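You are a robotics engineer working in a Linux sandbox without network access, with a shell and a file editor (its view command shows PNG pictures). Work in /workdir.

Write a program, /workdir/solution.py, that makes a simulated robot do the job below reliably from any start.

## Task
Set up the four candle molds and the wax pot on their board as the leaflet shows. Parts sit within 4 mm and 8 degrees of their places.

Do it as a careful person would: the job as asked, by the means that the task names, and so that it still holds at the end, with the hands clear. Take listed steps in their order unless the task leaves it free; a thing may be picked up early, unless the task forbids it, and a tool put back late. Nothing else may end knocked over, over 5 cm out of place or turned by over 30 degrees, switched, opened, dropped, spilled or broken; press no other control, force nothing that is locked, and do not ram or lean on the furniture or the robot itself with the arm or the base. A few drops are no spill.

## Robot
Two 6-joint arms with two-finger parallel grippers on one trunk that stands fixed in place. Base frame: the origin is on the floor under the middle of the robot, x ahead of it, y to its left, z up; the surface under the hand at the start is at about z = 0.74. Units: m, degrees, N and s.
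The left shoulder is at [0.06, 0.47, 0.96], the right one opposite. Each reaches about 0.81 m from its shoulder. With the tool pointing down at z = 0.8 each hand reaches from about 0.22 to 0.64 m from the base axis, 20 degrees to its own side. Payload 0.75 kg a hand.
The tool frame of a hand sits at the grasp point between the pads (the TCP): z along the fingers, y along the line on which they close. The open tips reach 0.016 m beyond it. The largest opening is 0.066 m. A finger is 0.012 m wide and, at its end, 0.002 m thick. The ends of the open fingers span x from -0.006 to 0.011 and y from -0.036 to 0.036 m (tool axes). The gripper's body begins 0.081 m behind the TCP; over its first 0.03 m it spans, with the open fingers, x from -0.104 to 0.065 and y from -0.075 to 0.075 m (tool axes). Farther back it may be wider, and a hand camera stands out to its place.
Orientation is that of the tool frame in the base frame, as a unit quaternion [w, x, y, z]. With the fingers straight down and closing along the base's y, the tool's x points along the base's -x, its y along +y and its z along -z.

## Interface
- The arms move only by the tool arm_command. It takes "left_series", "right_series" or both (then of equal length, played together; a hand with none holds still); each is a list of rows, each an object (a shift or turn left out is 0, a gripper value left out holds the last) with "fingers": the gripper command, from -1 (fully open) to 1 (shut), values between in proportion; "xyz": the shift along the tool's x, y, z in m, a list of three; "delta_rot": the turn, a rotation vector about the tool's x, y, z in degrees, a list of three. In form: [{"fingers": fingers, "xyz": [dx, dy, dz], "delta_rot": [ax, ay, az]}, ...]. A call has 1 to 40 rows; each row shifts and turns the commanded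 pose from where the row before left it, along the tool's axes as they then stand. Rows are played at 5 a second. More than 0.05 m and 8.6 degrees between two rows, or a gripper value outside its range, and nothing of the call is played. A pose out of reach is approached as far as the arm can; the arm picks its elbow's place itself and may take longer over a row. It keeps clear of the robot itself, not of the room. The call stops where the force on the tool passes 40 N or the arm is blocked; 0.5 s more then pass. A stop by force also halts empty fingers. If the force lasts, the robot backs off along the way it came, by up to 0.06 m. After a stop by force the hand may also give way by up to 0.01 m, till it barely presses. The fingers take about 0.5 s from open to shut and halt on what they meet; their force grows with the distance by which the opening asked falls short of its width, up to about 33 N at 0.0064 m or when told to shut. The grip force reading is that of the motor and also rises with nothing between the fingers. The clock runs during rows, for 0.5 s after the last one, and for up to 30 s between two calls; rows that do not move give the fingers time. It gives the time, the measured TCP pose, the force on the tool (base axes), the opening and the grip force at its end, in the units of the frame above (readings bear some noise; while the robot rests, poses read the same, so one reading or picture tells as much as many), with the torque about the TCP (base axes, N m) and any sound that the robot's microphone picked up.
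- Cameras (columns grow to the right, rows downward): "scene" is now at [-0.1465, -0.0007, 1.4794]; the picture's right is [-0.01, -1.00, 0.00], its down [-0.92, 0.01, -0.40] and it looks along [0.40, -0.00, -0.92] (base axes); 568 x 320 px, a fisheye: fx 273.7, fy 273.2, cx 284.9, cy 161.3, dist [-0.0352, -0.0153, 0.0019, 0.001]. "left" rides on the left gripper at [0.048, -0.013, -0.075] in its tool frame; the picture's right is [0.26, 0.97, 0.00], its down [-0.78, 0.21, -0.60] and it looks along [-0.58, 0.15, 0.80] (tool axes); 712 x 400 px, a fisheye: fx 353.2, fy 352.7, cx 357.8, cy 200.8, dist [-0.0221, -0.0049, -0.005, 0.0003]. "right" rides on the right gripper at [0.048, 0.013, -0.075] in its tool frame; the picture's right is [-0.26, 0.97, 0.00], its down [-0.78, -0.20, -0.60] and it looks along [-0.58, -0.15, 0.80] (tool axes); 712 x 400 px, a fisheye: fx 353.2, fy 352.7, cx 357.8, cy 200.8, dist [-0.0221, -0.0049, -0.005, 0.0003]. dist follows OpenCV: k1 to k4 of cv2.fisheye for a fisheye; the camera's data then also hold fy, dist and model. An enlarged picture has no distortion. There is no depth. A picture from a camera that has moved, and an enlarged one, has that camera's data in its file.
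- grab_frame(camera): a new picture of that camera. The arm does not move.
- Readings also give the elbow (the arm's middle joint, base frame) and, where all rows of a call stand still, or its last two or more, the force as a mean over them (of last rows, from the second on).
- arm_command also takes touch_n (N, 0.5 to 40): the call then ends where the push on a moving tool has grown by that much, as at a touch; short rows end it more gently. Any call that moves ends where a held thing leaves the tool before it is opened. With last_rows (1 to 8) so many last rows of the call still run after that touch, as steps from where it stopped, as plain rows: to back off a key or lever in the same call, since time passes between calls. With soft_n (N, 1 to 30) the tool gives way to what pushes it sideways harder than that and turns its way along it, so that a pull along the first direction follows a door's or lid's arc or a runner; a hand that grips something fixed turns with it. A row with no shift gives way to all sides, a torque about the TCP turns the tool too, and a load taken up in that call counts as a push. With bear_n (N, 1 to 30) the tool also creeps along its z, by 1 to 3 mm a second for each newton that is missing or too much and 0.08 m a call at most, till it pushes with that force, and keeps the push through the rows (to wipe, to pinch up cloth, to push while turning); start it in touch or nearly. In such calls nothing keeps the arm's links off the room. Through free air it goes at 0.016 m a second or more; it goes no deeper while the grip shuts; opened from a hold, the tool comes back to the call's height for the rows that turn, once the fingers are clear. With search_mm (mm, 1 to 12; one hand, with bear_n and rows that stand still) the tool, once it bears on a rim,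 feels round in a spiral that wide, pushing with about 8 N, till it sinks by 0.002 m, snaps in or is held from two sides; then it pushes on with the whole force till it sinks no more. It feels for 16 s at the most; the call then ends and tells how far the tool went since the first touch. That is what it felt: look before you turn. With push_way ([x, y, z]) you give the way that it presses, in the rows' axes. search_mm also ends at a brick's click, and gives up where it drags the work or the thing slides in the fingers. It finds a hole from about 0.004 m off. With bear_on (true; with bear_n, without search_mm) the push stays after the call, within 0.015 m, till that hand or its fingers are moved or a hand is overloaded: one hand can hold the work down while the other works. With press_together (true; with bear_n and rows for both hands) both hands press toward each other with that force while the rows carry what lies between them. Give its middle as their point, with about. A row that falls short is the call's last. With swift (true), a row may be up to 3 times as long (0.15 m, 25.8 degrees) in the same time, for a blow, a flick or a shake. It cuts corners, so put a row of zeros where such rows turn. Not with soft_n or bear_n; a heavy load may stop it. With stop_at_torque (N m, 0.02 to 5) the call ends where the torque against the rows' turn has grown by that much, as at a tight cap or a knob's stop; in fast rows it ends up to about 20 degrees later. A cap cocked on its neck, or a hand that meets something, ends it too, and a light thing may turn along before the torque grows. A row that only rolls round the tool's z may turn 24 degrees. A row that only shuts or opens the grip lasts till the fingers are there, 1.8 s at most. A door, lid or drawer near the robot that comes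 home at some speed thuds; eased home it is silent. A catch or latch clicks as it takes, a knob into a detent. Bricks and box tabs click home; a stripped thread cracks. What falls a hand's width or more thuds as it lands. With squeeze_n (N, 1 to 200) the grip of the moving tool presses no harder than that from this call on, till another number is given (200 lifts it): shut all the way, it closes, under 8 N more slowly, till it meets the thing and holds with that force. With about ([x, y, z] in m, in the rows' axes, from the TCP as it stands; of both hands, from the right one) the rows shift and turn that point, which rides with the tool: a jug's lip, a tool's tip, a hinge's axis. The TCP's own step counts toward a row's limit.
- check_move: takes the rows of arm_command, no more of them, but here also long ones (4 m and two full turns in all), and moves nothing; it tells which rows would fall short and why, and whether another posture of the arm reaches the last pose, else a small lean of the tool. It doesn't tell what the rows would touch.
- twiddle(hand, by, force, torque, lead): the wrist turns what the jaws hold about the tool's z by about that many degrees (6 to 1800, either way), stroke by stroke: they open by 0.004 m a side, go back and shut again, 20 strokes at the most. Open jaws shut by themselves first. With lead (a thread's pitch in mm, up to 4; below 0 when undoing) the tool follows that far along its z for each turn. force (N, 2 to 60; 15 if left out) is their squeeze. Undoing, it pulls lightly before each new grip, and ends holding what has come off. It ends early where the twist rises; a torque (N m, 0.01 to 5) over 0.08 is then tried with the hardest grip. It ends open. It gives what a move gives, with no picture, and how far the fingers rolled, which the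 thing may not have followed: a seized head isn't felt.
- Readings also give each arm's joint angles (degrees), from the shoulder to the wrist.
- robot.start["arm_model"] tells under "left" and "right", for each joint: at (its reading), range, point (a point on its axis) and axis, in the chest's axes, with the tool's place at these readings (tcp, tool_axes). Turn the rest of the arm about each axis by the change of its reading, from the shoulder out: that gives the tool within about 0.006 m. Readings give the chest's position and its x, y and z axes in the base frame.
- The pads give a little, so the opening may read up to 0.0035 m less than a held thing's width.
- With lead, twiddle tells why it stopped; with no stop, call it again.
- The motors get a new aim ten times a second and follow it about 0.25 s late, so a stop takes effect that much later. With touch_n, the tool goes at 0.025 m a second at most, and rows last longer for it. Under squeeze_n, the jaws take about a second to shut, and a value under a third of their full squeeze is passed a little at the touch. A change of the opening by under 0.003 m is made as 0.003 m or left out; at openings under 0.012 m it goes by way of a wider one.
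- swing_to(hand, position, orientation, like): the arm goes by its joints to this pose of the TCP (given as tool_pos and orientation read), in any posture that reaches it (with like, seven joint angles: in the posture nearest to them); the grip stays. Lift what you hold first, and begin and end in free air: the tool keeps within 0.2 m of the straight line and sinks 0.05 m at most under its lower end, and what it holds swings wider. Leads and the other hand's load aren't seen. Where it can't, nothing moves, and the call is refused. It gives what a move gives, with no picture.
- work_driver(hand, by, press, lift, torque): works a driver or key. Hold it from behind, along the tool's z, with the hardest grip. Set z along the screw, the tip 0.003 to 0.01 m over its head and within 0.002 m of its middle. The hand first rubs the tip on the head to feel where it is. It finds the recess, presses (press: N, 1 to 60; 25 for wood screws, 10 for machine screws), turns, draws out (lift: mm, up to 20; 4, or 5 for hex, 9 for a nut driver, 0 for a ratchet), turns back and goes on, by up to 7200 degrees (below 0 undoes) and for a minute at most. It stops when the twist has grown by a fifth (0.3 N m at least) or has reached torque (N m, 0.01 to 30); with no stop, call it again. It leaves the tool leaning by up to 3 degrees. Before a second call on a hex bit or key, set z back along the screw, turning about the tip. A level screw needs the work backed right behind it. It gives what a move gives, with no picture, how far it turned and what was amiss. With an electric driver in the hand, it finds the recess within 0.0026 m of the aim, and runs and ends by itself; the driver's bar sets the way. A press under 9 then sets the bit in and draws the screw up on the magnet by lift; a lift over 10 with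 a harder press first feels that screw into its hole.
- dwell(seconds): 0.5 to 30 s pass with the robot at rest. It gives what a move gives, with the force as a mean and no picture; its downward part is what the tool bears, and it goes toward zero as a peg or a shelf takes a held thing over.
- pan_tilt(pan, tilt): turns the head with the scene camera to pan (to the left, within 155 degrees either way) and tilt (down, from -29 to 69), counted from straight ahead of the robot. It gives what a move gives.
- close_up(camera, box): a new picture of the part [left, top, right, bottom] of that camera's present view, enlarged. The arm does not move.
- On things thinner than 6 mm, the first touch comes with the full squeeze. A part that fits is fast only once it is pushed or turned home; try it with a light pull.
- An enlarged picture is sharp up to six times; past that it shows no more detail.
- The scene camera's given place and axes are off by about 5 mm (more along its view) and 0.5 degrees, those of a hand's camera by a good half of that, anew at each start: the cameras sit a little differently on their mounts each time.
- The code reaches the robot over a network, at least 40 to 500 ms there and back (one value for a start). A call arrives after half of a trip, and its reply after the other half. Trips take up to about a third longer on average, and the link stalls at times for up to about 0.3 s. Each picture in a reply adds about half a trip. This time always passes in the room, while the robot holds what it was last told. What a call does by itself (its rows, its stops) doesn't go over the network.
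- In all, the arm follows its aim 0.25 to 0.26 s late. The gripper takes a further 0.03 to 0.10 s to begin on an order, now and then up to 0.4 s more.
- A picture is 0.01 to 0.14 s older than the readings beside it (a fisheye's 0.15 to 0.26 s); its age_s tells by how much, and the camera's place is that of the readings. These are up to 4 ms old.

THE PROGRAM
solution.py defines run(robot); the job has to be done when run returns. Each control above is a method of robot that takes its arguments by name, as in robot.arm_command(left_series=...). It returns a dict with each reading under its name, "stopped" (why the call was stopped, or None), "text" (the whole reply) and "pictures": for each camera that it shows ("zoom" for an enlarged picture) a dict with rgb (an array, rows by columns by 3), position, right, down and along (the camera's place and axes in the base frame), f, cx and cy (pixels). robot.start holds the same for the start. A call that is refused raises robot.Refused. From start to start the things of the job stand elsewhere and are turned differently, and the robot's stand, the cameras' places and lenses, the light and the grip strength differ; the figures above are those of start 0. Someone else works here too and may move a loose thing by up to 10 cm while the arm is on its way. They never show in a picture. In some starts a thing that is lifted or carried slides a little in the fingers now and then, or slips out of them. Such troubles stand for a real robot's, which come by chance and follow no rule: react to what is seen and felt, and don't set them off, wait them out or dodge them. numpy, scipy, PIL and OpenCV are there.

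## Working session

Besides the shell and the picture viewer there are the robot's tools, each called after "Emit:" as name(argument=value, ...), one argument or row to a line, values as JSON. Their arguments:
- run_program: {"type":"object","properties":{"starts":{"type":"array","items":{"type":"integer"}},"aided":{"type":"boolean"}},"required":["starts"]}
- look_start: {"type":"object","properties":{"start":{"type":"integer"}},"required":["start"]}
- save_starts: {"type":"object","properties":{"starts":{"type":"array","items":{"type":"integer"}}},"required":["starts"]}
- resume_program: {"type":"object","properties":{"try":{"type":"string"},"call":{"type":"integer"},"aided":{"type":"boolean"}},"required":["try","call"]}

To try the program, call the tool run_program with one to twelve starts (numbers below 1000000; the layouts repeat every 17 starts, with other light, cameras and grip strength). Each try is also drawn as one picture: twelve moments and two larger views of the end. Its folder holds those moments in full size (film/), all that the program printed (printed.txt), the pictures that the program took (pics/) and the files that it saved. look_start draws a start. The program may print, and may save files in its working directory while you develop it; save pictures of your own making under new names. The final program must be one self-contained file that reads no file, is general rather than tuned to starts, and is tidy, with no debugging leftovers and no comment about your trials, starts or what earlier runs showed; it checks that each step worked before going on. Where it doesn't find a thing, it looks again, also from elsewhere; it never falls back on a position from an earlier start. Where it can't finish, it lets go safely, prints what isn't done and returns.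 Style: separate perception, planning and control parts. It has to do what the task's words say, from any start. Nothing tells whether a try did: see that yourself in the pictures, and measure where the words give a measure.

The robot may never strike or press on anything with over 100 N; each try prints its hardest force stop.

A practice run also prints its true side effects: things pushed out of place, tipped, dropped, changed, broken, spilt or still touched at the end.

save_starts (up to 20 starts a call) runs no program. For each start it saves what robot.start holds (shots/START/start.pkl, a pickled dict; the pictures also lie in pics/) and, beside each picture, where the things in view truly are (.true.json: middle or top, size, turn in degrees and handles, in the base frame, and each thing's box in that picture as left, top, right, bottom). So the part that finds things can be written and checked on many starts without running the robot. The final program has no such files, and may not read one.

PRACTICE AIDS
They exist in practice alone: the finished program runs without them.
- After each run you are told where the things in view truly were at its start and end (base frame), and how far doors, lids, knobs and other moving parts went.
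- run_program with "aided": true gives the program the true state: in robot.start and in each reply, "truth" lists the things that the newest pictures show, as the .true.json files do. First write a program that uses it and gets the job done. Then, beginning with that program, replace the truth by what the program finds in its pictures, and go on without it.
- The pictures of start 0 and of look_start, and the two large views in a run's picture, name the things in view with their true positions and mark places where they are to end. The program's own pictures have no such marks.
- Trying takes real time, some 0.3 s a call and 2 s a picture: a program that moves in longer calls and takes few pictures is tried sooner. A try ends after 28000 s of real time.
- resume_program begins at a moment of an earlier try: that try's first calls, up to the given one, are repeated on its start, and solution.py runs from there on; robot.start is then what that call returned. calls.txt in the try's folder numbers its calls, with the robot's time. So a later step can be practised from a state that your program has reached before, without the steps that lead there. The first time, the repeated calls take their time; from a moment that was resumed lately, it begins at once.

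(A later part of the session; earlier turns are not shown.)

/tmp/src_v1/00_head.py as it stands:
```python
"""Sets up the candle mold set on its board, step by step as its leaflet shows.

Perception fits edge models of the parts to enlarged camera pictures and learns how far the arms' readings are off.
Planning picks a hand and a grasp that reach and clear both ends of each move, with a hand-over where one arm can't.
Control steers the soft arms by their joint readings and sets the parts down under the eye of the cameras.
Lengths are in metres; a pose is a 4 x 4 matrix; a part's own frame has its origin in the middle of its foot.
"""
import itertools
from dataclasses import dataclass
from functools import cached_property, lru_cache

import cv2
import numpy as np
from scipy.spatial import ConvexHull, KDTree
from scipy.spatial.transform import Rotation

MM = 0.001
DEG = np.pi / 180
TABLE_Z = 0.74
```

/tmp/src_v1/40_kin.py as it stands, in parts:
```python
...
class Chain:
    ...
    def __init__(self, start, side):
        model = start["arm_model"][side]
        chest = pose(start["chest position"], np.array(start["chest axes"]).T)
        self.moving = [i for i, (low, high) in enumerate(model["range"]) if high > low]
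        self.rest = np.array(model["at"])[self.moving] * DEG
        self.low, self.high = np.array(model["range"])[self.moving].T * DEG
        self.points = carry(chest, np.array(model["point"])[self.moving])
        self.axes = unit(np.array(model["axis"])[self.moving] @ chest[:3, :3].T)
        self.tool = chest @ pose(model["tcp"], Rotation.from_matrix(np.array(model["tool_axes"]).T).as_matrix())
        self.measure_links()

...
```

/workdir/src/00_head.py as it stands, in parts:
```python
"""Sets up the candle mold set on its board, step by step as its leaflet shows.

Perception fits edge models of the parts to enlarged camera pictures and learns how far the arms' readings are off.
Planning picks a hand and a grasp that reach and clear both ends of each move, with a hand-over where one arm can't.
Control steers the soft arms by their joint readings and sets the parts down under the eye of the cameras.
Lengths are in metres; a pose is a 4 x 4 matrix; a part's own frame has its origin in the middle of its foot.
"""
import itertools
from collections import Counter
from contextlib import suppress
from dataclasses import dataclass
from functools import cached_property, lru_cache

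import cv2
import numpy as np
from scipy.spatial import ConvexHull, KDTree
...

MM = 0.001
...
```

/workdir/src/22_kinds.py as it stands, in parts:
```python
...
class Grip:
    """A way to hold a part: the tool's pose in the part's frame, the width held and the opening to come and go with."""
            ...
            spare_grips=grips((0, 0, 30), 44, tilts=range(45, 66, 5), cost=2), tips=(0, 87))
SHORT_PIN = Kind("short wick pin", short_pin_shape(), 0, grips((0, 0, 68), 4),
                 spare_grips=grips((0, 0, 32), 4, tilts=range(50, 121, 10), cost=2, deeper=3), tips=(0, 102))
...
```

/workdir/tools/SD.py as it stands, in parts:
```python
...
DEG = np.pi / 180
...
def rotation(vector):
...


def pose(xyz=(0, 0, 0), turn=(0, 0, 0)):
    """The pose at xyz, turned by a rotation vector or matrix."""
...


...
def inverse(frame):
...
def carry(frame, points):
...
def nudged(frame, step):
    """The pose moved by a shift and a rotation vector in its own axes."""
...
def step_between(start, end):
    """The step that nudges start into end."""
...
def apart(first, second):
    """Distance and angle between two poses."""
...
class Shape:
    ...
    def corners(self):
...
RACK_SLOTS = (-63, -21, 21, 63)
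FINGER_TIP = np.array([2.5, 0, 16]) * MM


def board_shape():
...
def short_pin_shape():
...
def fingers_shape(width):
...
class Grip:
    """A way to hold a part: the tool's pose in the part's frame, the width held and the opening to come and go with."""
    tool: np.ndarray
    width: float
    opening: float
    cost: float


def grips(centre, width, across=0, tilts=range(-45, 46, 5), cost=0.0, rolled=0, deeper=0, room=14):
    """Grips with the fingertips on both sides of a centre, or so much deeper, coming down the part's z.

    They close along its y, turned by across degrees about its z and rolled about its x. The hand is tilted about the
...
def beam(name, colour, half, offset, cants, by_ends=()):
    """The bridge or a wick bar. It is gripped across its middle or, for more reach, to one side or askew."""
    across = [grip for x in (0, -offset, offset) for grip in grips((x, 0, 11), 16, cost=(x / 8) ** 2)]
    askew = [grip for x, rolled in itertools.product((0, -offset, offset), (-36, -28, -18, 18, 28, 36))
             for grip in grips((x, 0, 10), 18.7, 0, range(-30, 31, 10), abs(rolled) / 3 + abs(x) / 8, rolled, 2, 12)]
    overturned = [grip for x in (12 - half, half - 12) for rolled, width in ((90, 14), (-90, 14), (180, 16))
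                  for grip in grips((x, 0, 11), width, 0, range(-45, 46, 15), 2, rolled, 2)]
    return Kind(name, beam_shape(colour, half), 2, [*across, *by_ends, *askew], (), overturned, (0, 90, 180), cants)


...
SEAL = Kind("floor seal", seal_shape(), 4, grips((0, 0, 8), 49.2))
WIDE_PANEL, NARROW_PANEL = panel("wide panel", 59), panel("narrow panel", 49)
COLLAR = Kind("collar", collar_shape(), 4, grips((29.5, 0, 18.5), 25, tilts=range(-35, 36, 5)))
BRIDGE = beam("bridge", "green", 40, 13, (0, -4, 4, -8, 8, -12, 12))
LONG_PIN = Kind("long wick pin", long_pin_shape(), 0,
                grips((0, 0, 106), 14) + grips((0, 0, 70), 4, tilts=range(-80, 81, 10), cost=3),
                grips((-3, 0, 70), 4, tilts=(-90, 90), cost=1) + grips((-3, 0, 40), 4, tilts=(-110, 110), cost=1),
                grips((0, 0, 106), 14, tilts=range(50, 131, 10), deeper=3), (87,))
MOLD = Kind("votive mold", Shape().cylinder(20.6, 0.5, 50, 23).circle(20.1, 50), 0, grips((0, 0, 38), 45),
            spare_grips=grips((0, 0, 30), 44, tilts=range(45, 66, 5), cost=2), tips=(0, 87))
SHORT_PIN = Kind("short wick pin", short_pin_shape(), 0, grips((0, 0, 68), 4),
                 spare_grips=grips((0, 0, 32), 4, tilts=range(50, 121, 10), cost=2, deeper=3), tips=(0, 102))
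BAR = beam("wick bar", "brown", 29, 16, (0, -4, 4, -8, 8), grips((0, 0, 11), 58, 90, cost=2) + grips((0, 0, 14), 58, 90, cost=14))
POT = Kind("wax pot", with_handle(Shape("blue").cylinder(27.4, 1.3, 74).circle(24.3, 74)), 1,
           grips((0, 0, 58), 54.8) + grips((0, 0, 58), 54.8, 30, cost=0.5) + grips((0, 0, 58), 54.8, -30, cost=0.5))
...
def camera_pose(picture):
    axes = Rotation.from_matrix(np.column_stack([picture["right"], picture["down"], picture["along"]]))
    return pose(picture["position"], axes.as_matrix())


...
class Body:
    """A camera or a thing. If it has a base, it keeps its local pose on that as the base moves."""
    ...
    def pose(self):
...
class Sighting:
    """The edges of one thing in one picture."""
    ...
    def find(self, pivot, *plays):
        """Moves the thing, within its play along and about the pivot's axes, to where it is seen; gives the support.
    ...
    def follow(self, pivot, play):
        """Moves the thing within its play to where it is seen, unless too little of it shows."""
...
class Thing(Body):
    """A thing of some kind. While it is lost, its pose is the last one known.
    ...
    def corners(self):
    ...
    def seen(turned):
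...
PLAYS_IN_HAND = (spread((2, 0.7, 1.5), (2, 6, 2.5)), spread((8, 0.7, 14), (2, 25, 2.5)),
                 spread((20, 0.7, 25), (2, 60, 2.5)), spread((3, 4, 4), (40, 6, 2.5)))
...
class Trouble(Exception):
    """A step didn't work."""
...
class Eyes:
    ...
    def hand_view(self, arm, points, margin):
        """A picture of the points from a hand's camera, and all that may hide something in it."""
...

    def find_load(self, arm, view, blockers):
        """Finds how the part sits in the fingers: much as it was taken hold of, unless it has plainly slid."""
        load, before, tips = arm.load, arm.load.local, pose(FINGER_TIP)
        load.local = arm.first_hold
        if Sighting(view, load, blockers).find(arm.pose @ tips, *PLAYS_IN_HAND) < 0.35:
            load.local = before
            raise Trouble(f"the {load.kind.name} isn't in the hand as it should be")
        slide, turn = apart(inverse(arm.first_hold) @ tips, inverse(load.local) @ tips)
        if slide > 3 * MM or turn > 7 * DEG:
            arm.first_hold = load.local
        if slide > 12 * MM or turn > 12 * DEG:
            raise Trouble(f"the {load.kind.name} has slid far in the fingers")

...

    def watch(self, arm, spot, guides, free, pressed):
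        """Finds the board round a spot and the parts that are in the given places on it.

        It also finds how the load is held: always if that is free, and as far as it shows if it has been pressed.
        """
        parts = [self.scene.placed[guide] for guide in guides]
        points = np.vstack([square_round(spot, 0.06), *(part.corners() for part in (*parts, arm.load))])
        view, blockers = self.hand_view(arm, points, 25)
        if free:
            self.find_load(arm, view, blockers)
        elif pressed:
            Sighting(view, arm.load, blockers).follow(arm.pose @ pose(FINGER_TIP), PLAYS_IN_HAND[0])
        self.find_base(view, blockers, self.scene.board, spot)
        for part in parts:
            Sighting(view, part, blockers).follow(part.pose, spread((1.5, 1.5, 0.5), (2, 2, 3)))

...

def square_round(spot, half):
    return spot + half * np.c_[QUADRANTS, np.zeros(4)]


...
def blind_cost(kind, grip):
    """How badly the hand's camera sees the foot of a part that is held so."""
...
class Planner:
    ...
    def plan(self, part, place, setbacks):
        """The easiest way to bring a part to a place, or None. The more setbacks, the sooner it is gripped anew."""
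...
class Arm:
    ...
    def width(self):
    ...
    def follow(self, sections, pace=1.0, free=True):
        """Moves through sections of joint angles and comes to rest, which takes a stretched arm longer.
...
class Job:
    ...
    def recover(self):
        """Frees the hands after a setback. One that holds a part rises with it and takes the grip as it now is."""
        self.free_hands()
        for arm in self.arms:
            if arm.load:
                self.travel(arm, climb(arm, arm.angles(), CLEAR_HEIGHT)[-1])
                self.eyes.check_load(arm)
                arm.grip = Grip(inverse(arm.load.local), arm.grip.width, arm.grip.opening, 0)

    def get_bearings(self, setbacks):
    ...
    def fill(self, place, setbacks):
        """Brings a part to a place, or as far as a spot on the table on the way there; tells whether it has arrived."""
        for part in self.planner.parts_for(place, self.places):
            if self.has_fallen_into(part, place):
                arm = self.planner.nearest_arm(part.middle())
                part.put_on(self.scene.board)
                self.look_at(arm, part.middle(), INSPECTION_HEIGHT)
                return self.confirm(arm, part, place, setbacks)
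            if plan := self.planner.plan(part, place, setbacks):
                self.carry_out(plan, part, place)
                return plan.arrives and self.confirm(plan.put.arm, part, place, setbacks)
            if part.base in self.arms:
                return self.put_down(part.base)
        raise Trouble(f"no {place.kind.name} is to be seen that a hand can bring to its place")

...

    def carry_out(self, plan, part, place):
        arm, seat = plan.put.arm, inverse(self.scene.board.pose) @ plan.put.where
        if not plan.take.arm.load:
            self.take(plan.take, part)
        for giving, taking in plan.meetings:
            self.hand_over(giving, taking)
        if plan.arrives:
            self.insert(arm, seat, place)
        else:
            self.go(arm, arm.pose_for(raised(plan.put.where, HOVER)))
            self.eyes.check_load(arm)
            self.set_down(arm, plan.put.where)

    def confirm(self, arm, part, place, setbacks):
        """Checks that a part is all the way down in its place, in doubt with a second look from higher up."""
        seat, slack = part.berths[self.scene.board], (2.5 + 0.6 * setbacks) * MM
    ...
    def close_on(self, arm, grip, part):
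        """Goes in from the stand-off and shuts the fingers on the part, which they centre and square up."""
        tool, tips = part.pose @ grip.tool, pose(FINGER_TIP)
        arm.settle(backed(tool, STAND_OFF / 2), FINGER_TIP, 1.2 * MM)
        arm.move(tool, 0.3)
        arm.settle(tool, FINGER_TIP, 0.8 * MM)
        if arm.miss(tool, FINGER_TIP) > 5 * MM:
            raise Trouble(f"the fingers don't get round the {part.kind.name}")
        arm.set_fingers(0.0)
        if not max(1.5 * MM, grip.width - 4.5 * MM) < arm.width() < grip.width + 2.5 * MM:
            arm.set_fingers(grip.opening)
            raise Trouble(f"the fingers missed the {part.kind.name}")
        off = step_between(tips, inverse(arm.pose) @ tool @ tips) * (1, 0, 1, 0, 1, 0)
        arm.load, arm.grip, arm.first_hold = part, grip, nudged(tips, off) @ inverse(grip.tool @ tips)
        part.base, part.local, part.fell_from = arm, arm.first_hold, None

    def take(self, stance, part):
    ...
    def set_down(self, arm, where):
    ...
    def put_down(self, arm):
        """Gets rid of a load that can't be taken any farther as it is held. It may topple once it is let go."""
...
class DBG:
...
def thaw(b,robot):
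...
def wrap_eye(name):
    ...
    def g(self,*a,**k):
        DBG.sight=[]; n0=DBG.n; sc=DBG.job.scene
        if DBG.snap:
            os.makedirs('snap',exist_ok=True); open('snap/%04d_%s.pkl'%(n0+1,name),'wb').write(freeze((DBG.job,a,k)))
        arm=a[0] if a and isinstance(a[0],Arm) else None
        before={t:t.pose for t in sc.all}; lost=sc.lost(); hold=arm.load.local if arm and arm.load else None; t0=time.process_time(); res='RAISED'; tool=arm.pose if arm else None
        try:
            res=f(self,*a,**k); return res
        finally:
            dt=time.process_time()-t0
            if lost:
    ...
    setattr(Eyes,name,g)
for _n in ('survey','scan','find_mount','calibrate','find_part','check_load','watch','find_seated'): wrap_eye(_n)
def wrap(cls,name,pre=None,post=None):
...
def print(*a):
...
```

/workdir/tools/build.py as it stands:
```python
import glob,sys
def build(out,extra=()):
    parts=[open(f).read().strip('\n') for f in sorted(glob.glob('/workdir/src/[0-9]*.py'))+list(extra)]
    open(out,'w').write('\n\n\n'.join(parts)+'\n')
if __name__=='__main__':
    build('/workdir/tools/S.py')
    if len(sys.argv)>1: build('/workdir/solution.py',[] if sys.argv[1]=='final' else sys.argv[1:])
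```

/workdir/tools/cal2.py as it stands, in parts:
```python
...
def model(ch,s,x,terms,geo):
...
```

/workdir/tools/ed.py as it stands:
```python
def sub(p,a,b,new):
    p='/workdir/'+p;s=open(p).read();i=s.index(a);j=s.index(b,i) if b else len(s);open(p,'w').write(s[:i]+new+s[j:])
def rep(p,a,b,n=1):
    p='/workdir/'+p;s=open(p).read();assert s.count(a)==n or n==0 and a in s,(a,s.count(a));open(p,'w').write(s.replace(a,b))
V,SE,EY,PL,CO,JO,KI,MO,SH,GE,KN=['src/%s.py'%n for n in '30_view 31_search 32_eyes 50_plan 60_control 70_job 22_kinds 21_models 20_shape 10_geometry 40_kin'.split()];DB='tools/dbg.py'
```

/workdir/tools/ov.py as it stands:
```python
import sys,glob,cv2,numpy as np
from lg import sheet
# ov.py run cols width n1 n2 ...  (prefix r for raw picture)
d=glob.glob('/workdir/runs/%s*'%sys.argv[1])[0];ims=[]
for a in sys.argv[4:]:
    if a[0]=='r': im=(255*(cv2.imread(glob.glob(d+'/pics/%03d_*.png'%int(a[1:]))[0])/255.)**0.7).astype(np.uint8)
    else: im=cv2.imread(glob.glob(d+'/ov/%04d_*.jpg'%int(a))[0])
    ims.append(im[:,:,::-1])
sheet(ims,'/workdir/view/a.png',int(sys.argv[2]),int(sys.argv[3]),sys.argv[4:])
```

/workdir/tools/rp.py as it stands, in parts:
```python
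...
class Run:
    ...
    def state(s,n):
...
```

View /workdir/view/a.png

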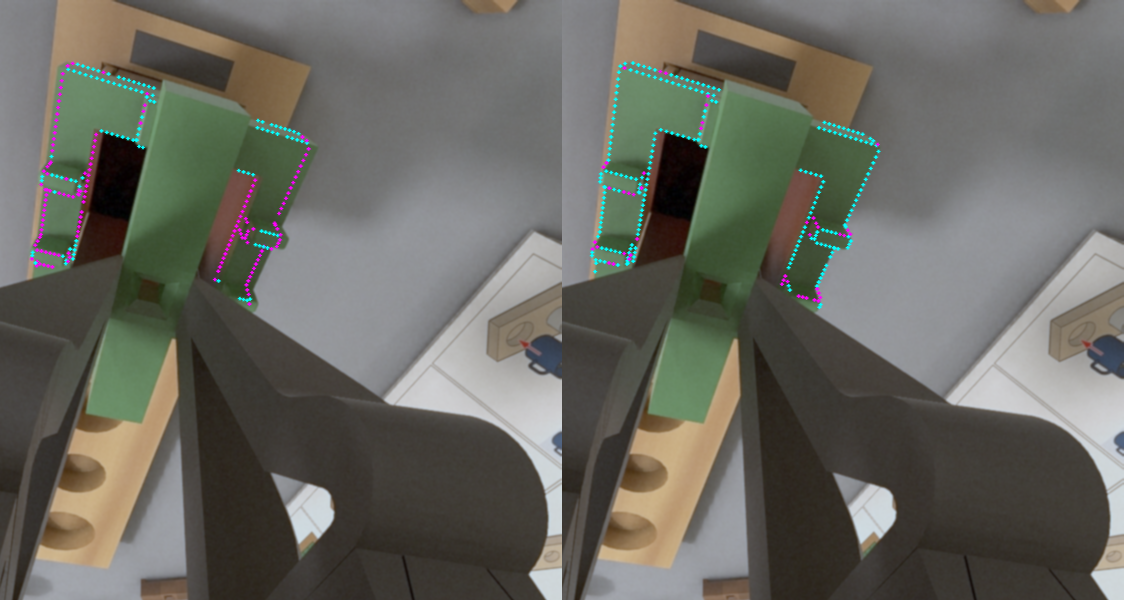

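```bash
cd /workdir/tools; export OMP_NUM_THREADS=1 OPENBLAS_NUM_THREADS=1; cat ../src/10_geometry.py; cat > t77.py <<'E'
from rp import *
from builtins import print
for name in sys.argv[1:]:
  for d in sorted(glob.glob('/workdir/runs/%s*'%name)):
    R=Run(os.path.basename(d));f=sorted(glob.glob(R.d+'/snap/*_find_seated.pkl'))[-1];J=thaw(open(f,'rb').read(),R)[0]
    e=lambda p:np.abs(p[:3,:3]@p[:3,:3].T-np.eye(3)).max()
    print(d[-8:],' '.join('%s:%.0e'%(t.kind.name[:6],e(t.local)) for t in J.scene.all if e(t.local)>1e-9),*['%.0e %.0e'%(e(a.mount),e(a.pose)) for a in J.arms])
E
python3 t77.py 042 036
```

```text
# ======================================================================================================================
# Geometry
# ======================================================================================================================


def rotation(vector):
    return cv2.Rodrigues(np.array(vector, float))[0]


def pose(xyz=(0, 0, 0), turn=(0, 0, 0)):
    """The pose at xyz, turned by a rotation vector or matrix."""
    result = np.eye(4)
    result[:3, :3] = turn if np.ndim(turn) == 2 else rotation(turn)
    result[:3, 3] = xyz
    return result


def upright(x, y, z, yaw=0.0):
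    return pose((x, y, z), (0, 0, yaw))


def inverse(frame):
    return pose(-frame[:3, :3].T @ frame[:3, 3], frame[:3, :3].T)


def carry(frame, points):
    return np.asarray(points) @ frame[:3, :3].T + frame[:3, 3]


def shifted(frame, xyz):
    """The pose moved along the base's axes."""
    return pose(xyz) @ frame


def raised(frame, height):
    return shifted(frame, (0, 0, height))


def nudged(frame, step):
    """The pose moved by a shift and a rotation vector in its own axes."""
    return frame @ pose(step[:3], step[3:])


def step_between(start, end):
    """The step that nudges start into end."""
    change = inverse(start) @ end
    return np.concatenate([change[:3, 3], Rotation.from_matrix(change[:3, :3]).as_rotvec()])


def apart(first, second):
    """Distance and angle between two poses."""
    step = step_between(first, second)
    return np.linalg.norm(step[:3]), np.linalg.norm(step[3:])


def yaw_of(frame):
    return np.arctan2(frame[1, 0], frame[0, 0])


def lean_of(frame):
    return np.arccos(np.clip(frame[2, 2], -1, 1))


def wrapped(angle, period=2 * np.pi):
    return (angle + period / 2) % period - period / 2


def unit(vectors):
    return vectors / (np.linalg.norm(vectors, axis=-1, keepdims=True) + 1e-12)


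def spread(shift, turn):
    """Standard deviations of a pose, from millimetres and degrees (one value or three of each)."""
    return np.concatenate([np.ones(3) * shift * MM, np.ones(3) * turn * DEG])


class Convex:
    """A convex solid, kept as its bounding planes."""

    def __init__(self, corners):
        hull = ConvexHull(corners)
        planes = hull.equations[np.unique(hull.equations.round(6), axis=0, return_index=True)[1]]
        self.normals, self.offsets = planes[:, :3], planes[:, 3]
        self.corners = np.asarray(corners, float)[hull.vertices]
        self.faces = np.asarray(corners, float)[hull.simplices]

    def distance(self, points):
        """How far the points lie outside; near corners this is less than the true distance."""
        return (self.normals @ np.atleast_2d(points).T + self.offsets[:, None]).max(axis=0)

    def hides(self, eye, points, margin):
        """Which lines of sight from the eye to the points enter the solid, grown by the margin."""
        at_eye = self.normals @ eye + self.offsets - margin
        rate = self.normals @ (points - eye).T
        crossing = -at_eye[:, None] / np.where(np.abs(rate) < 1e-12, 1e-12, rate)
        enters = np.where(rate < 0, crossing, 0).max(axis=0)
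        leaves = np.where(rate >= 0, crossing, 1).min(axis=0)
        return (enters > 0) & (enters < np.minimum(leaves, 1))
start116 wax po:6e-06 collar:1e-01 1e-15 2e-07 4e-16 2e-07
start118 wax po:6e-06 1e-15 2e-07 9e-16 2e-07
start119  8e-16 4e-16 6e-16 7e-16
start121  3e-16 3e-16 1e-15 2e-16
start125  1e-15 3e-17 4e-16 4e-16
start126  6e-16 3e-16 9e-16 1e-16
start110  7e-16 4e-16 2e-15 4e-16
start111  7e-16 4e-16 9e-16 4e-16
start112  1e-15 7e-16 8e-16 9e-16
start114  7e-16 4e-16 8e-16 1e-15
start115  2e-15 4e-16 8e-16 9e-16
start116 narrow:6e-06 7e-16 2e-07 2e-16 2e-07
```

```bash
cd /workdir/tools; export OMP_NUM_THREADS=1 OPENBLAS_NUM_THREADS=1; python3 - <<'E'
from ed import *
rep(GE,'''    return pose(-frame[:3, :3].T @ frame[:3, 3], frame[:3, :3].T)
''','''    return np.linalg.inv(frame)
''')
rep(GE,'''def rotation(vector):
    return cv2.Rodrigues(np.array(vector, float))[0]
''','''def rotation(vector):
    return cv2.Rodrigues(np.array(vector, float))[0]


def rotation_with(axes):
    """The rotation that comes nearest to having the given axes."""
    return Rotation.from_matrix(np.transpose(axes)).as_matrix()
''')
rep(KN,'''np.array(start["chest axes"]).T)''','''rotation_with(start["chest axes"]))''')
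rep(KN,'''Rotation.from_matrix(np.array(model["tool_axes"]).T).as_matrix())''','''rotation_with(model["tool_axes"]))''')
rep(V,'''    axes = Rotation.from_matrix(np.column_stack([picture["right"], picture["down"], picture["along"]]))
    return pose(picture["position"], axes.as_matrix())
''','''    return pose(picture["position"], rotation_with([picture["right"], picture["down"], picture["along"]]))
''')
rep(KI,'''    """A way to hold a part: the tool's pose in the part's frame, the width held and the opening to come and go with."""
    tool: np.ndarray
    width: float
    opening: float
    cost: float
''','''    """A way to hold a part: the tool's pose in the part's frame, the width held and the opening to come and go with.

    Fingers that close askew may turn the part square with them, which makes the grip its squared one.
    """
    tool: np.ndarray
    width: float
    opening: float
    cost: float
    squared: "Grip" = None
''')
rep(KI,'''    askew = [grip for x, rolled in itertools.product((0, -offset, offset), (-36, -28, -18, 18, 28, 36))
             for grip in grips((x, 0, 10), 18.7, 0, range(-30, 31, 10), abs(rolled) / 3 + abs(x) / 8, rolled, 2, 12)]
''','''    askew, tilts = [], range(-30, 31, 10)
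    for x, rolled in itertools.product((0, -offset, offset), (-36, -28, -18, 18, 28, 36)):
        pairs = zip(grips((x, 0, 10), 18.7, 0, tilts, abs(rolled) / 3 + abs(x) / 8, rolled, 2, 12),
                    grips((x, 0, 10), 16, 0, tilts, deeper=1))
        askew += [replace(grip, squared=squared) for grip, squared in pairs]
''')
rep('src/00_head.py','import dataclass\n','import dataclass, replace\n')
rep(JO,'''        arm.load, arm.grip, arm.first_hold = part, grip, nudged''','''        if grip.squared and arm.width() < grip.squared.width + 0.3 * MM:
            grip = grip.squared
        arm.load, arm.grip, arm.first_hold = part, grip, nudged''')
rep(JO,'''                self.carry_out(plan, part, place)
                return plan.arrives and self.confirm(plan.put.arm, part, place, setbacks)
''','''                return self.carry_out(plan, part, place) and self.confirm(plan.put.arm, part, place, setbacks)
''')
rep(JO,'''    def carry_out(self, plan, part, place):
        arm, seat = plan.put.arm, inverse(self.scene.board.pose) @ plan.put.where
        if not plan.take.arm.load:
            self.take(plan.take, part)
''','''    def carry_out(self, plan, part, place):
        """Follows a plan as long as the part is held as planned; tells whether it has been let go in its place."""
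        arm, seat = plan.put.arm, inverse(self.scene.board.pose) @ plan.put.where
        if not plan.take.arm.load:
            self.take(plan.take, part)
        if plan.take.arm.grip is not plan.take.grip:
            return False
''')
rep(JO,'''            self.set_down(arm, plan.put.where)

''','''            self.set_down(arm, plan.put.where)
        return plan.arrives

''')
E
python3 build.py; grep -n "inverse(" ../src/*.py | grep -v "inverse(self\|inverse(arm\|inverse(view\|inverse(camera" | cut -c1-170 | head -40; sed -n 70,120p ../src/40_kin.py
```

```text
../src/10_geometry.py:27:def inverse(frame):
../src/10_geometry.py:51:    change = inverse(start) @ end
../src/22_kinds.py:53:        return hand_shape(round(grip.opening, 3)).distance(carry(inverse(grip.tool), self.shape.skin)).min() > 2 * MM
../src/30_view.py:159:        self.hinge, self.pivot, self.deviations = inverse(body.pose) @ pivot, pivot, deviations
../src/30_view.py:185:        points, tangents = self.thing.shape.edges(inverse(relative)[:3, 3])
../src/30_view.py:191:                into_other = inverse(other.pose)
../src/30_view.py:299:    at_pivot = inverse(pivot) @ sightings[0].thing.pose
../src/30_view.py:311:            return poses[scores.argmax()] @ inverse(sightings[0].thing.pose)
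../src/31_search.py:69:            edges = shape.edges(carry(inverse(typical), camera.pose[:3, 3]), 150)
../src/31_search.py:146:            edges = shape.edges(carry(inverse(poses[len(poses) // 2]), eye), 150)
../src/32_eyes.py:138:        camera.pose = inverse(sweep([sighting], np.eye(4), spread(9, 0))) @ camera.pose
../src/32_eyes.py:150:        camera.pose = inverse(sweep([sighting], camera.pose, spread(0, turn), 3 * MM, 30000)) @ camera.pose
../src/32_eyes.py:154:            camera.pose = inverse(sweep([sighting], pivot, spread((9, 9, 12), (2, 2, 1)), 1 * MM, 30000)) @ camera.pose
../src/40_kin.py:93:        step = inverse(nudged(np.eye(4), self.errors[9:]))
../src/50_plan.py:51:    hand, points = hand_shape(round(width, 3)), carry(inverse(tool), cloud)
../src/50_plan.py:58:    x, _, z = inverse(grip.tool)[:3, 3] - (0.048, 0, -0.075)
../src/50_plan.py:332:    relative = inverse(giving.tool) @ turn @ taking.tool
../src/50_plan.py:336:    return min(giver.distance(carry(relative, taker.skin)).min(), taker.distance(carry(inverse(relative), giver.skin)).min())
../src/60_control.py:30:        self.mount = inverse(tool_pose(link.readings, side)) @ camera_pose(link.readings["pictures"][side])
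../src/70_job.py:219:        arm.load, arm.grip, arm.first_hold = part, grip, nudged(tips, off) @ inverse(grip.tool @ tips)
../src/70_job.py:240:        giver.first_hold = part.local = part.local @ inverse(giving.where) @ taking.where
        ends = np.vstack([points[1:], tool[:3, 3]])
        centres = ends[:-1] + np.array([0.75, 0.5, 0.5, 0.4, 0.0])[:, None] * np.diff(ends, axis=0)
        centres[-1] = carry(tool, (-0.005, 0, -0.115))
        forces = np.outer((0.8, 0.32, 0.41, 0.12, 0.6), (0, 0, -9.81))
        return np.array([axes[i] @ np.cross(centres - points[i], forces)[max(0, i - 1):].sum(axis=0) for i in range(6)])


class Calibration:
    """Where a hand truly is at given joint readings, as learned from pictures.

    The readings are taken to be off by a shift of the base, an offset of each joint and a small step of the tool.
    """
    DEVIATIONS = np.r_[[8 * MM] * 3, [2 * DEG] * 6, spread(0.7, 0.3)]
    UNEXPLAINED = np.diag(spread(0.5, 0.12) ** 2)

    def __init__(self, chain):
        self.chain, self.errors, self.samples = chain, np.zeros(15), []
        self.covariance = np.diag(self.DEVIATIONS ** 2)

    def forward(self, angles):
        return shifted(nudged(self.chain.forward(angles + self.errors[3:9]), self.errors[9:]), self.errors[:3])

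    def solve(self, tools):
        step = inverse(nudged(np.eye(4), self.errors[9:]))
        return self.chain.solve(pose(-self.errors[:3]) @ tools @ step) - self.errors[3:9]

    def slopes(self, angles):
        """How the tool steps with each of the errors."""
        tool, jacobian = self.chain.jacobian(angles + self.errors[3:9])
        into_tool = np.kron(np.eye(2), tool[:3, :3].T)
        return np.c_[into_tool[:, :3], into_tool @ jacobian, np.eye(6)]

    def deviations(self, angles):
        """How far the tool may be from where it is reckoned to be."""
        slopes = self.slopes(angles)
        return np.sqrt(np.diag(slopes @ self.covariance @ slopes.T + self.UNEXPLAINED))

    def learn(self, angles, seen, covariance):
        """Takes in that the tool was seen at a pose while its joints read these angles."""
        self.samples.append((angles, seen, np.linalg.inv(covariance + self.UNEXPLAINED)))
        for _ in range(3):
            known, pull = np.diag(self.DEVIATIONS ** -2.0), -self.errors * self.DEVIATIONS ** -2.0
            for angles, seen, weight in self.samples:
                slopes = self.slopes(angles)
                known = known + slopes.T @ weight @ slopes
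                pull = pull + slopes.T @ weight @ step_between(self.forward(angles), seen)
            self.covariance = np.linalg.inv(known)
            self.errors = self.errors + self.covariance @ pull
```

```bash
cd /workdir/tools; awk '$1>=56 && $1<=80' ../runs/042_start126/trace.txt | cut -c1-230; echo; awk '$1>=408 && $1<=432' ../runs/042_start126/trace.txt | cut -c1-250;  export OMP_NUM_THREADS=1; python3 ov.py 042_start126 3 600 417 420 423
```

```text
  56  177.2       lower n3 to 0.0 off(2.1 -2.1 6.2) @(-148.1 1.8 34.2)(-0.3 -0.7 89.9) F[ 1 -2  9] 
  58  179.5       WATCH l L0.76/307 dh(0.0 0.0 -0.0)(-0.0 0.0 -0.0) @(-150.2 -0.5 38.3)(-0.0 0.1 89.8) ERR (-0.2 -2.1 0.8) yaw 0.8 tilt 0.1/0 b0.97/224(0.1 -0.1 0.1) 1.7s 
  62  190.7       settle n4 off(0.5 0.5 0.6) 0.3 F[ 0  0 -1]
  64  195.5       lower n2 to 0.0 off(1.1 -1.0 4.8) @(-149.5 0.4 32.8)(-0.0 -0.6 89.8) F[ 3 -4  4] 
  66  197.7       WATCH l L0.73/307 dh(-0.0 -0.0 0.0)(-0.0 0.1 0.0) @(-149.9 -0.3 41.2)(-0.0 -0.1 90.1) ERR (-0.9 0.7 0.7) yaw -0.9 tilt 0.1/0 b0.98/223(0.1 0.2 0.1) 1.6s 
  73  215.6       settle n7 off(-0.3 0.7 -0.2) 0.2 F[-4  4  0]
  74  218.0       lower n1 to 0.0 off(-0.4 -0.8 1.0) @(-150.2 -0.2 29.0)(0.0 0.1 89.9) F[ 0  0 -1] 
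  75  219.3     set_fingers 63.2 -> 63.5 g0.0 F[ 1 -2  0]
  77  221.7   FIND_SEATED l b0.90/324(0.0 -0.2 0.1) | floor  0.79/368 @(-150.2 0.3 28.3)(0.1 -0.3 89.8) ERR (-0.2 1.2 -0.2) yaw -0.2 tilt 0.3/0 1.0s 0.7853260869565217
  77  221.7   PRINT Placed a floor seal.
  77  221.7 fill wide panel (-150.0 27.3 8.0)
  77  221.7   take l lean25 c1.2 w59 q[13 30 93 24 53 85]
  78  224.3     set_fingers 66.0 -> 63.5 g0.0 F[ 4 -4 -1]
  80  231.4     FIND_PART l r0.75/213(7.8 1.8 0.1) | wide p 0.60/192 @(-373.8 -39.3 3.9)(0.5 -0.0 88.5) ERR (-1.4 7.7 -0.1) yaw -0.5 tilt 0.5/0 0.8s 

 408 1069.6     settle n1 off(-0.7 -0.5 0.5) 0.1 F[0 0 0]
 409 1071.6     settle n0 off(-0.6 -0.0 -0.6) 0.2 F[2 0 0]
 410 1072.8     set_fingers 0.0 -> 3.0 g21.7 F[0 0 0]
 412 1075.7     CHECK_LOAD l L0.83/12 dh(0.2 0.0 0.1)(0.0 -0.5 -0.0) @(-304.8 47.0 37.3)(0.0 0.1 -0.3) ERR (0.3 4.0 1.8) yaw 0.0 tilt 0.1/1 1.0s 
 412 1075.7   insert l lean35 c0.0 w4 q[  53   65   33  -30   53 -134]
 416 1107.8     pass_gate (46.0)
 417 1107.8       WATCH l L0.56/16 dh(-0.7 0.1 2.5)(0.1 -0.4 -0.0) @(-63.8 0.5 70.5)(0.4 -0.1 74.8) ERR (-0.5 -0.6 2.0) yaw 0.0 tilt 0.5/1 b1.00/83(-1.8 0.0 0.1) | votive 1.00/19 @(-60.9 0.1 8.0)(0.5 0.1 135.0) ERR (-0.7 0.1 0.2) yaw 0.0 tilt 0.5/0 1
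 419 1114.2       settle n2 off(0.1 0.3 -2.2) 0.3 F[ 4 -6 -1]
 420 1114.2       WATCH l L0.93/15 dh(1.5 -4.4 0.1)(-3.6 -0.5 -2.4) @(-56.3 0.1 58.8)(-3.7 0.7 72.7) ERR (2.1 -0.4 2.2) yaw 0.0 tilt 3.8/2 b1.00/87(0.2 0.2 0.1) | votive 1.00/39 @(-60.9 0.0 8.0)(0.5 0.0 135.0) ERR (-0.7 0.0 0.2) yaw 0.0 tilt 0.5/0 1.
 420 1114.2 PRINT Setback: the left arm doesn't reach there.
 420 1114.2 recover 
 423 1121.9   CHECK_LOAD l L0.92/13 dh(-1.5 3.2 -0.0)(2.4 1.1 1.6) @(-47.5 8.5 175.4)(-8.5 -4.5 74.9) ERR (0.7 -1.6 2.4) yaw 0.0 tilt 9.6/8 1.2s 
 423 1121.9 fill short wick pin (-62.0 0.0 12.0)
 427 1150.6   CHECK_LOAD l L1.00/12 dh(0.7 1.1 -2.2)(1.0 -0.2 0.8) @(-36.8 -130.0 11.7)(-0.3 -1.2 -14.8) ERR (-2.1 -0.8 -1.9) yaw 0.0 tilt 1.2/1 0.6s 
 427 1150.6   set_down l lean35 c0.0 w4 q[ 47  53  59  30  50 104]
 429 1155.3     lower n2 to 0.0 off(1.3 0.5 -0.8) @(-36.9 -132.3 -0.9)(-0.0 -0.1 -15.8) F[ 3 -2 -1] 
 430 1156.6     set_fingers 18.0 -> 17.9 g0.1 F[ 2 -2  0]
 431 1159.0 fill short wick pin (-62.0 0.0 12.0)
 431 1159.0   take r lean25 c1.1 w4 q[ 57  55  50 -21  82 108]
 432 1160.7     set_fingers 18.0 -> 18.6 g0.1 F[2 0 2]
```

View /workdir/view/a.png

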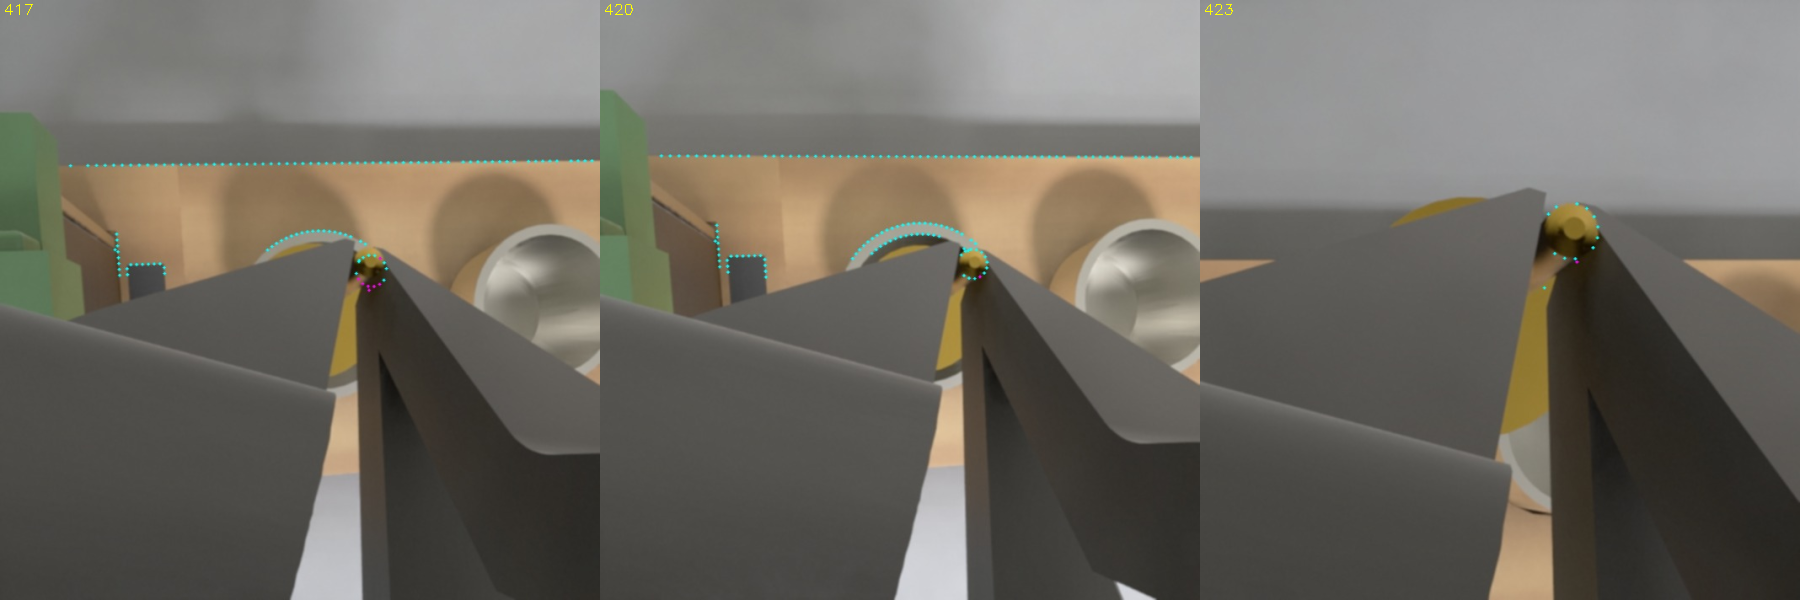

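```bash
cd /workdir/tools; export OMP_NUM_THREADS=1 OPENBLAS_NUM_THREADS=1; cat > t78.py <<'E'
from rp import *
from builtins import print
R=Run('042_start126');J,nm,a,k=R.state(417);arm=a[0]
class FV(View):
    def __init__(s,cam,lens): s.camera=cam;s.lens=lens
    def contains(s,p,border=4): return (p[:,2]>0.01)&s.lens.contains(p)
cam=Body(arm.mount);v=FV(cam,J.eyes.lenses['left'])
for kind in (SEAL,WIDE_PANEL,COLLAR,BRIDGE,LONG_PIN,MOLD,SHORT_PIN,BAR,POT):
    rows={}
    for g in kind.grips+kind.spare_grips:
        if g.squared: continue
        th=Thing(kind,inverse(g.tool));s=Sighting(v,th,[Body(np.eye(4),fingers_shape(round(g.width-.001,3)))])
        c=carry(g.tool,FINGER_TIP);tilt=np.arctan2(-inverse(g.tool)[0,2],-inverse(g.tool)[2,2])/DEG
        rows.setdefault((round(g.width*1e3),g.cost,round(abs(c[0])*1e3,-1),round(c[2]*1e3,-1)),{}).setdefault(round(tilt),(len(s.points),blind_cost(kind,g)))
    for key,r in rows.items():
        if min(n for n,_ in r.values())<60: print(kind.name,key,' '.join('%d:%d/%.0f'%(t,*r[t]) for t in sorted(r)))
E
python3 t78.py; grep -h -A12 "fill short" ../runs/0{33,36,42}*/trace.txt | grep -h "CHECK_LOAD" | grep -o "L[0-9.]*/[0-9]*" | sort -t/ -k2 -n | tr '\n' ' '
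```

```text
long wick pin (4, 3, np.float64(0.0), np.float64(70.0)) -80:61/16 -70:67/11 -60:85/7 -50:99/4 -40:86/2 -30:76/0 -20:52/0 -10:84/0 0:89/0 10:85/0 20:86/0 30:81/2 40:69/6 50:61/11 60:56/18 70:52/25 80:51/32
long wick pin (4, 1, np.float64(0.0), np.float64(70.0)) -90:58/23 90:51/38
long wick pin (4, 1, np.float64(0.0), np.float64(40.0)) -110:51/16 110:51/2
short wick pin (4, 0.0, np.float64(0.0), np.float64(70.0)) -45:13/3 -40:11/2 -35:9/1 -30:52/0 -25:80/0 -20:100/0 -15:125/0 -10:144/0 -5:163/0 0:177/0 5:183/0 10:188/0 15:163/0 20:148/0 25:135/1 30:120/2 35:106/3 40:84/5 45:64/8
short wick pin (4, 2, np.float64(0.0), np.float64(30.0)) -120:54/13 -110:52/12 -100:53/10 -90:50/8 -80:49/7 -70:51/5 -60:53/3 -50:60/2
L0.83/12 L1.00/12 L0.95/63 L0.98/64 L1.00/104 L0.97/151 L0.95/169 L0.89/173 L0.92/174 L0.97/177 L0.86/180 L0.89/180 L0.90/180 L0.93/180 L0.88/181 L0.90/181 L0.91/181 L0.87/182 L0.89/182 L0.87/183 L0.95/184 L0.92/185 L0.94/185 L0.89/186 L0.95/187 L0.91/191 L0.89/192 L0.91/193 L0.97/193 L0.89/194 L0.93/194 L0.96/195 L0.93/198 L0.86/199 L0.94/200 L0.94/202 L0.92/203 L0.97/203 L0.86/204 L0.93/204 L0.95/204 L0.95/205 L0.92/206 L0.96/206 L0.94/208 L0.95/208 L0.96/208 L0.96/213 L0.97/216 
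```

```bash
cd /workdir/tools; export OMP_NUM_THREADS=1 OPENBLAS_NUM_THREADS=1; python3 - <<'E'
from ed import *
sub(EY,'    def find_load(self','    def watch(self','''    def find_load(self, arm, look=None):
        """Finds how the load sits in the fingers, much as it was taken unless it has plainly slid; tells whether it could."""
        view, blockers = look or self.hand_view(arm, arm.load.corners(), 50)
        load, before = arm.load, arm.load.local
        load.local = arm.first_hold
        if Sighting(view, load, blockers).find(arm.pose @ TIPS, *PLAYS_IN_HAND) < 0.35:
            load.local = before
            return False
        if has_slid(load, inverse(arm.first_hold), 3 * MM, 7 * DEG):
            arm.first_hold = load.local
        return True

    def check_load(self, arm, look=None):
        if not self.find_load(arm, look):
            raise Trouble(f"the {arm.load.kind.name} isn't in the hand as it should be")
        if has_slid(arm.load, arm.grip.tool, 12 * MM, 12 * DEG):
            raise Trouble(f"the {arm.load.kind.name} has slid far in the fingers")

''')
rep(EY,'            self.find_load(arm, view, blockers)\n','            self.check_load(arm, (view, blockers))\n')
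rep(EY,'follow(arm.pose @ pose(FINGER_TIP), ','follow(arm.pose @ TIPS, ')
rep(EY,'''def square_round(''','''def has_slid(load, tool, shift, turn):
    """Whether the fingertips are farther on their load than a shift or a turn from where they were with the tool at a pose."""
    return np.greater(apart(tool @ TIPS, inverse(load.local) @ TIPS), (shift, turn)).any()


def square_round(''')
rep(MO,'''FINGER_TIP = np.array([2.5, 0, 16]) * MM
''','''FINGER_TIP = np.array([2.5, 0, 16]) * MM
TIPS = pose(FINGER_TIP)
''')
rep(JO,'''        tool, tips = part.pose @ grip.tool, pose(FINGER_TIP)
''','''        tool = part.pose @ grip.tool
''')
rep(JO,'''step_between(tips, inverse(arm.pose) @ tool @ tips)''','''step_between(TIPS, inverse(arm.pose) @ tool @ TIPS)''')
rep(JO,'''nudged(tips, off) @ inverse(grip.tool @ tips)''','''nudged(TIPS, off) @ inverse(grip.tool @ TIPS)''')
rep(JO,'''        """Frees the hands after a setback. One that holds a part rises with it and takes the grip as it now is."""''',
'''        """Frees the hands after a setback. One that holds a part goes on with the grip as it now is, if that can be seen."""''')
rep(JO,'''                self.eyes.check_load(arm)
                arm.grip = Grip(inverse(arm.load.local), arm.grip.width, arm.grip.opening, 0)
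''','''                seen = self.eyes.find_load(arm)
                arm.grip = Grip(inverse(arm.load.local), arm.grip.width, arm.grip.opening, 0)
                if not seen:
                    self.put_down(arm)
''')
rep(KI,'''short_pin_shape(), 0, grips((0, 0, 68), 4),''','''short_pin_shape(), 0, grips((0, 0, 68), 4, tilts=range(-30, 46, 5)),''')
rep(DB,'''        DBG.sight=[]; n0=DBG.n; sc=DBG.job.scene
''','''        if name in('check_load','find_load') and len(a)>1: return f(self,*a,**k)
        DBG.sight=[]; n0=DBG.n; sc=DBG.job.scene
''')
rep(DB,"'check_load','watch'","'check_load','find_load','watch'")
E
grep -n "def grips" -A12 ../src/22_kinds.py | head -3; cat > t79.py <<'E'
exec(open('t78.py').read().split('for kind in')[0])
for g in SHORT_PIN.grips:
    s=Sighting(v,Thing(SHORT_PIN,inverse(g.tool)),[Body(np.eye(4),fingers_shape(.003))]);print(len(s.points),end=' ')
E
python3 t79.py; cat dryall.py; ls dry*
```

```text
18:def grips(centre, width, across=0, tilts=range(-45, 46, 5), cost=0.0, rolled=0, deeper=0, room=14):
19-    """Grips with the fingertips on both sides of a centre, or so much deeper, coming down the part's z.
20-
120 135 148 163 188 183 177 163 144 125 100 80 52 9 11 13 122 137 150 166 189 183 178 166 142 121 102 78 50 10 12 14 import dry,pickle,sys,glob
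from ba import load
NEW=(1,2,10,13,14,15,16)
for st in map(int,sys.argv[2:]):
    if st in NEW:
        start,pics=pickle.load(open('../runs/030_start%d/dry.pkl'%st,'rb'))
    else:
        L=load('../runs/013_start%d'%st);start,pics=L['start'],[l['pic'] for l in L['log'][:4]]
    J=dry.dry(start,pics,st,int(sys.argv[1]));print('  lost',[t.kind.name for t in J.scene.lost()],flush=True)
dry.py
dryall.py
```

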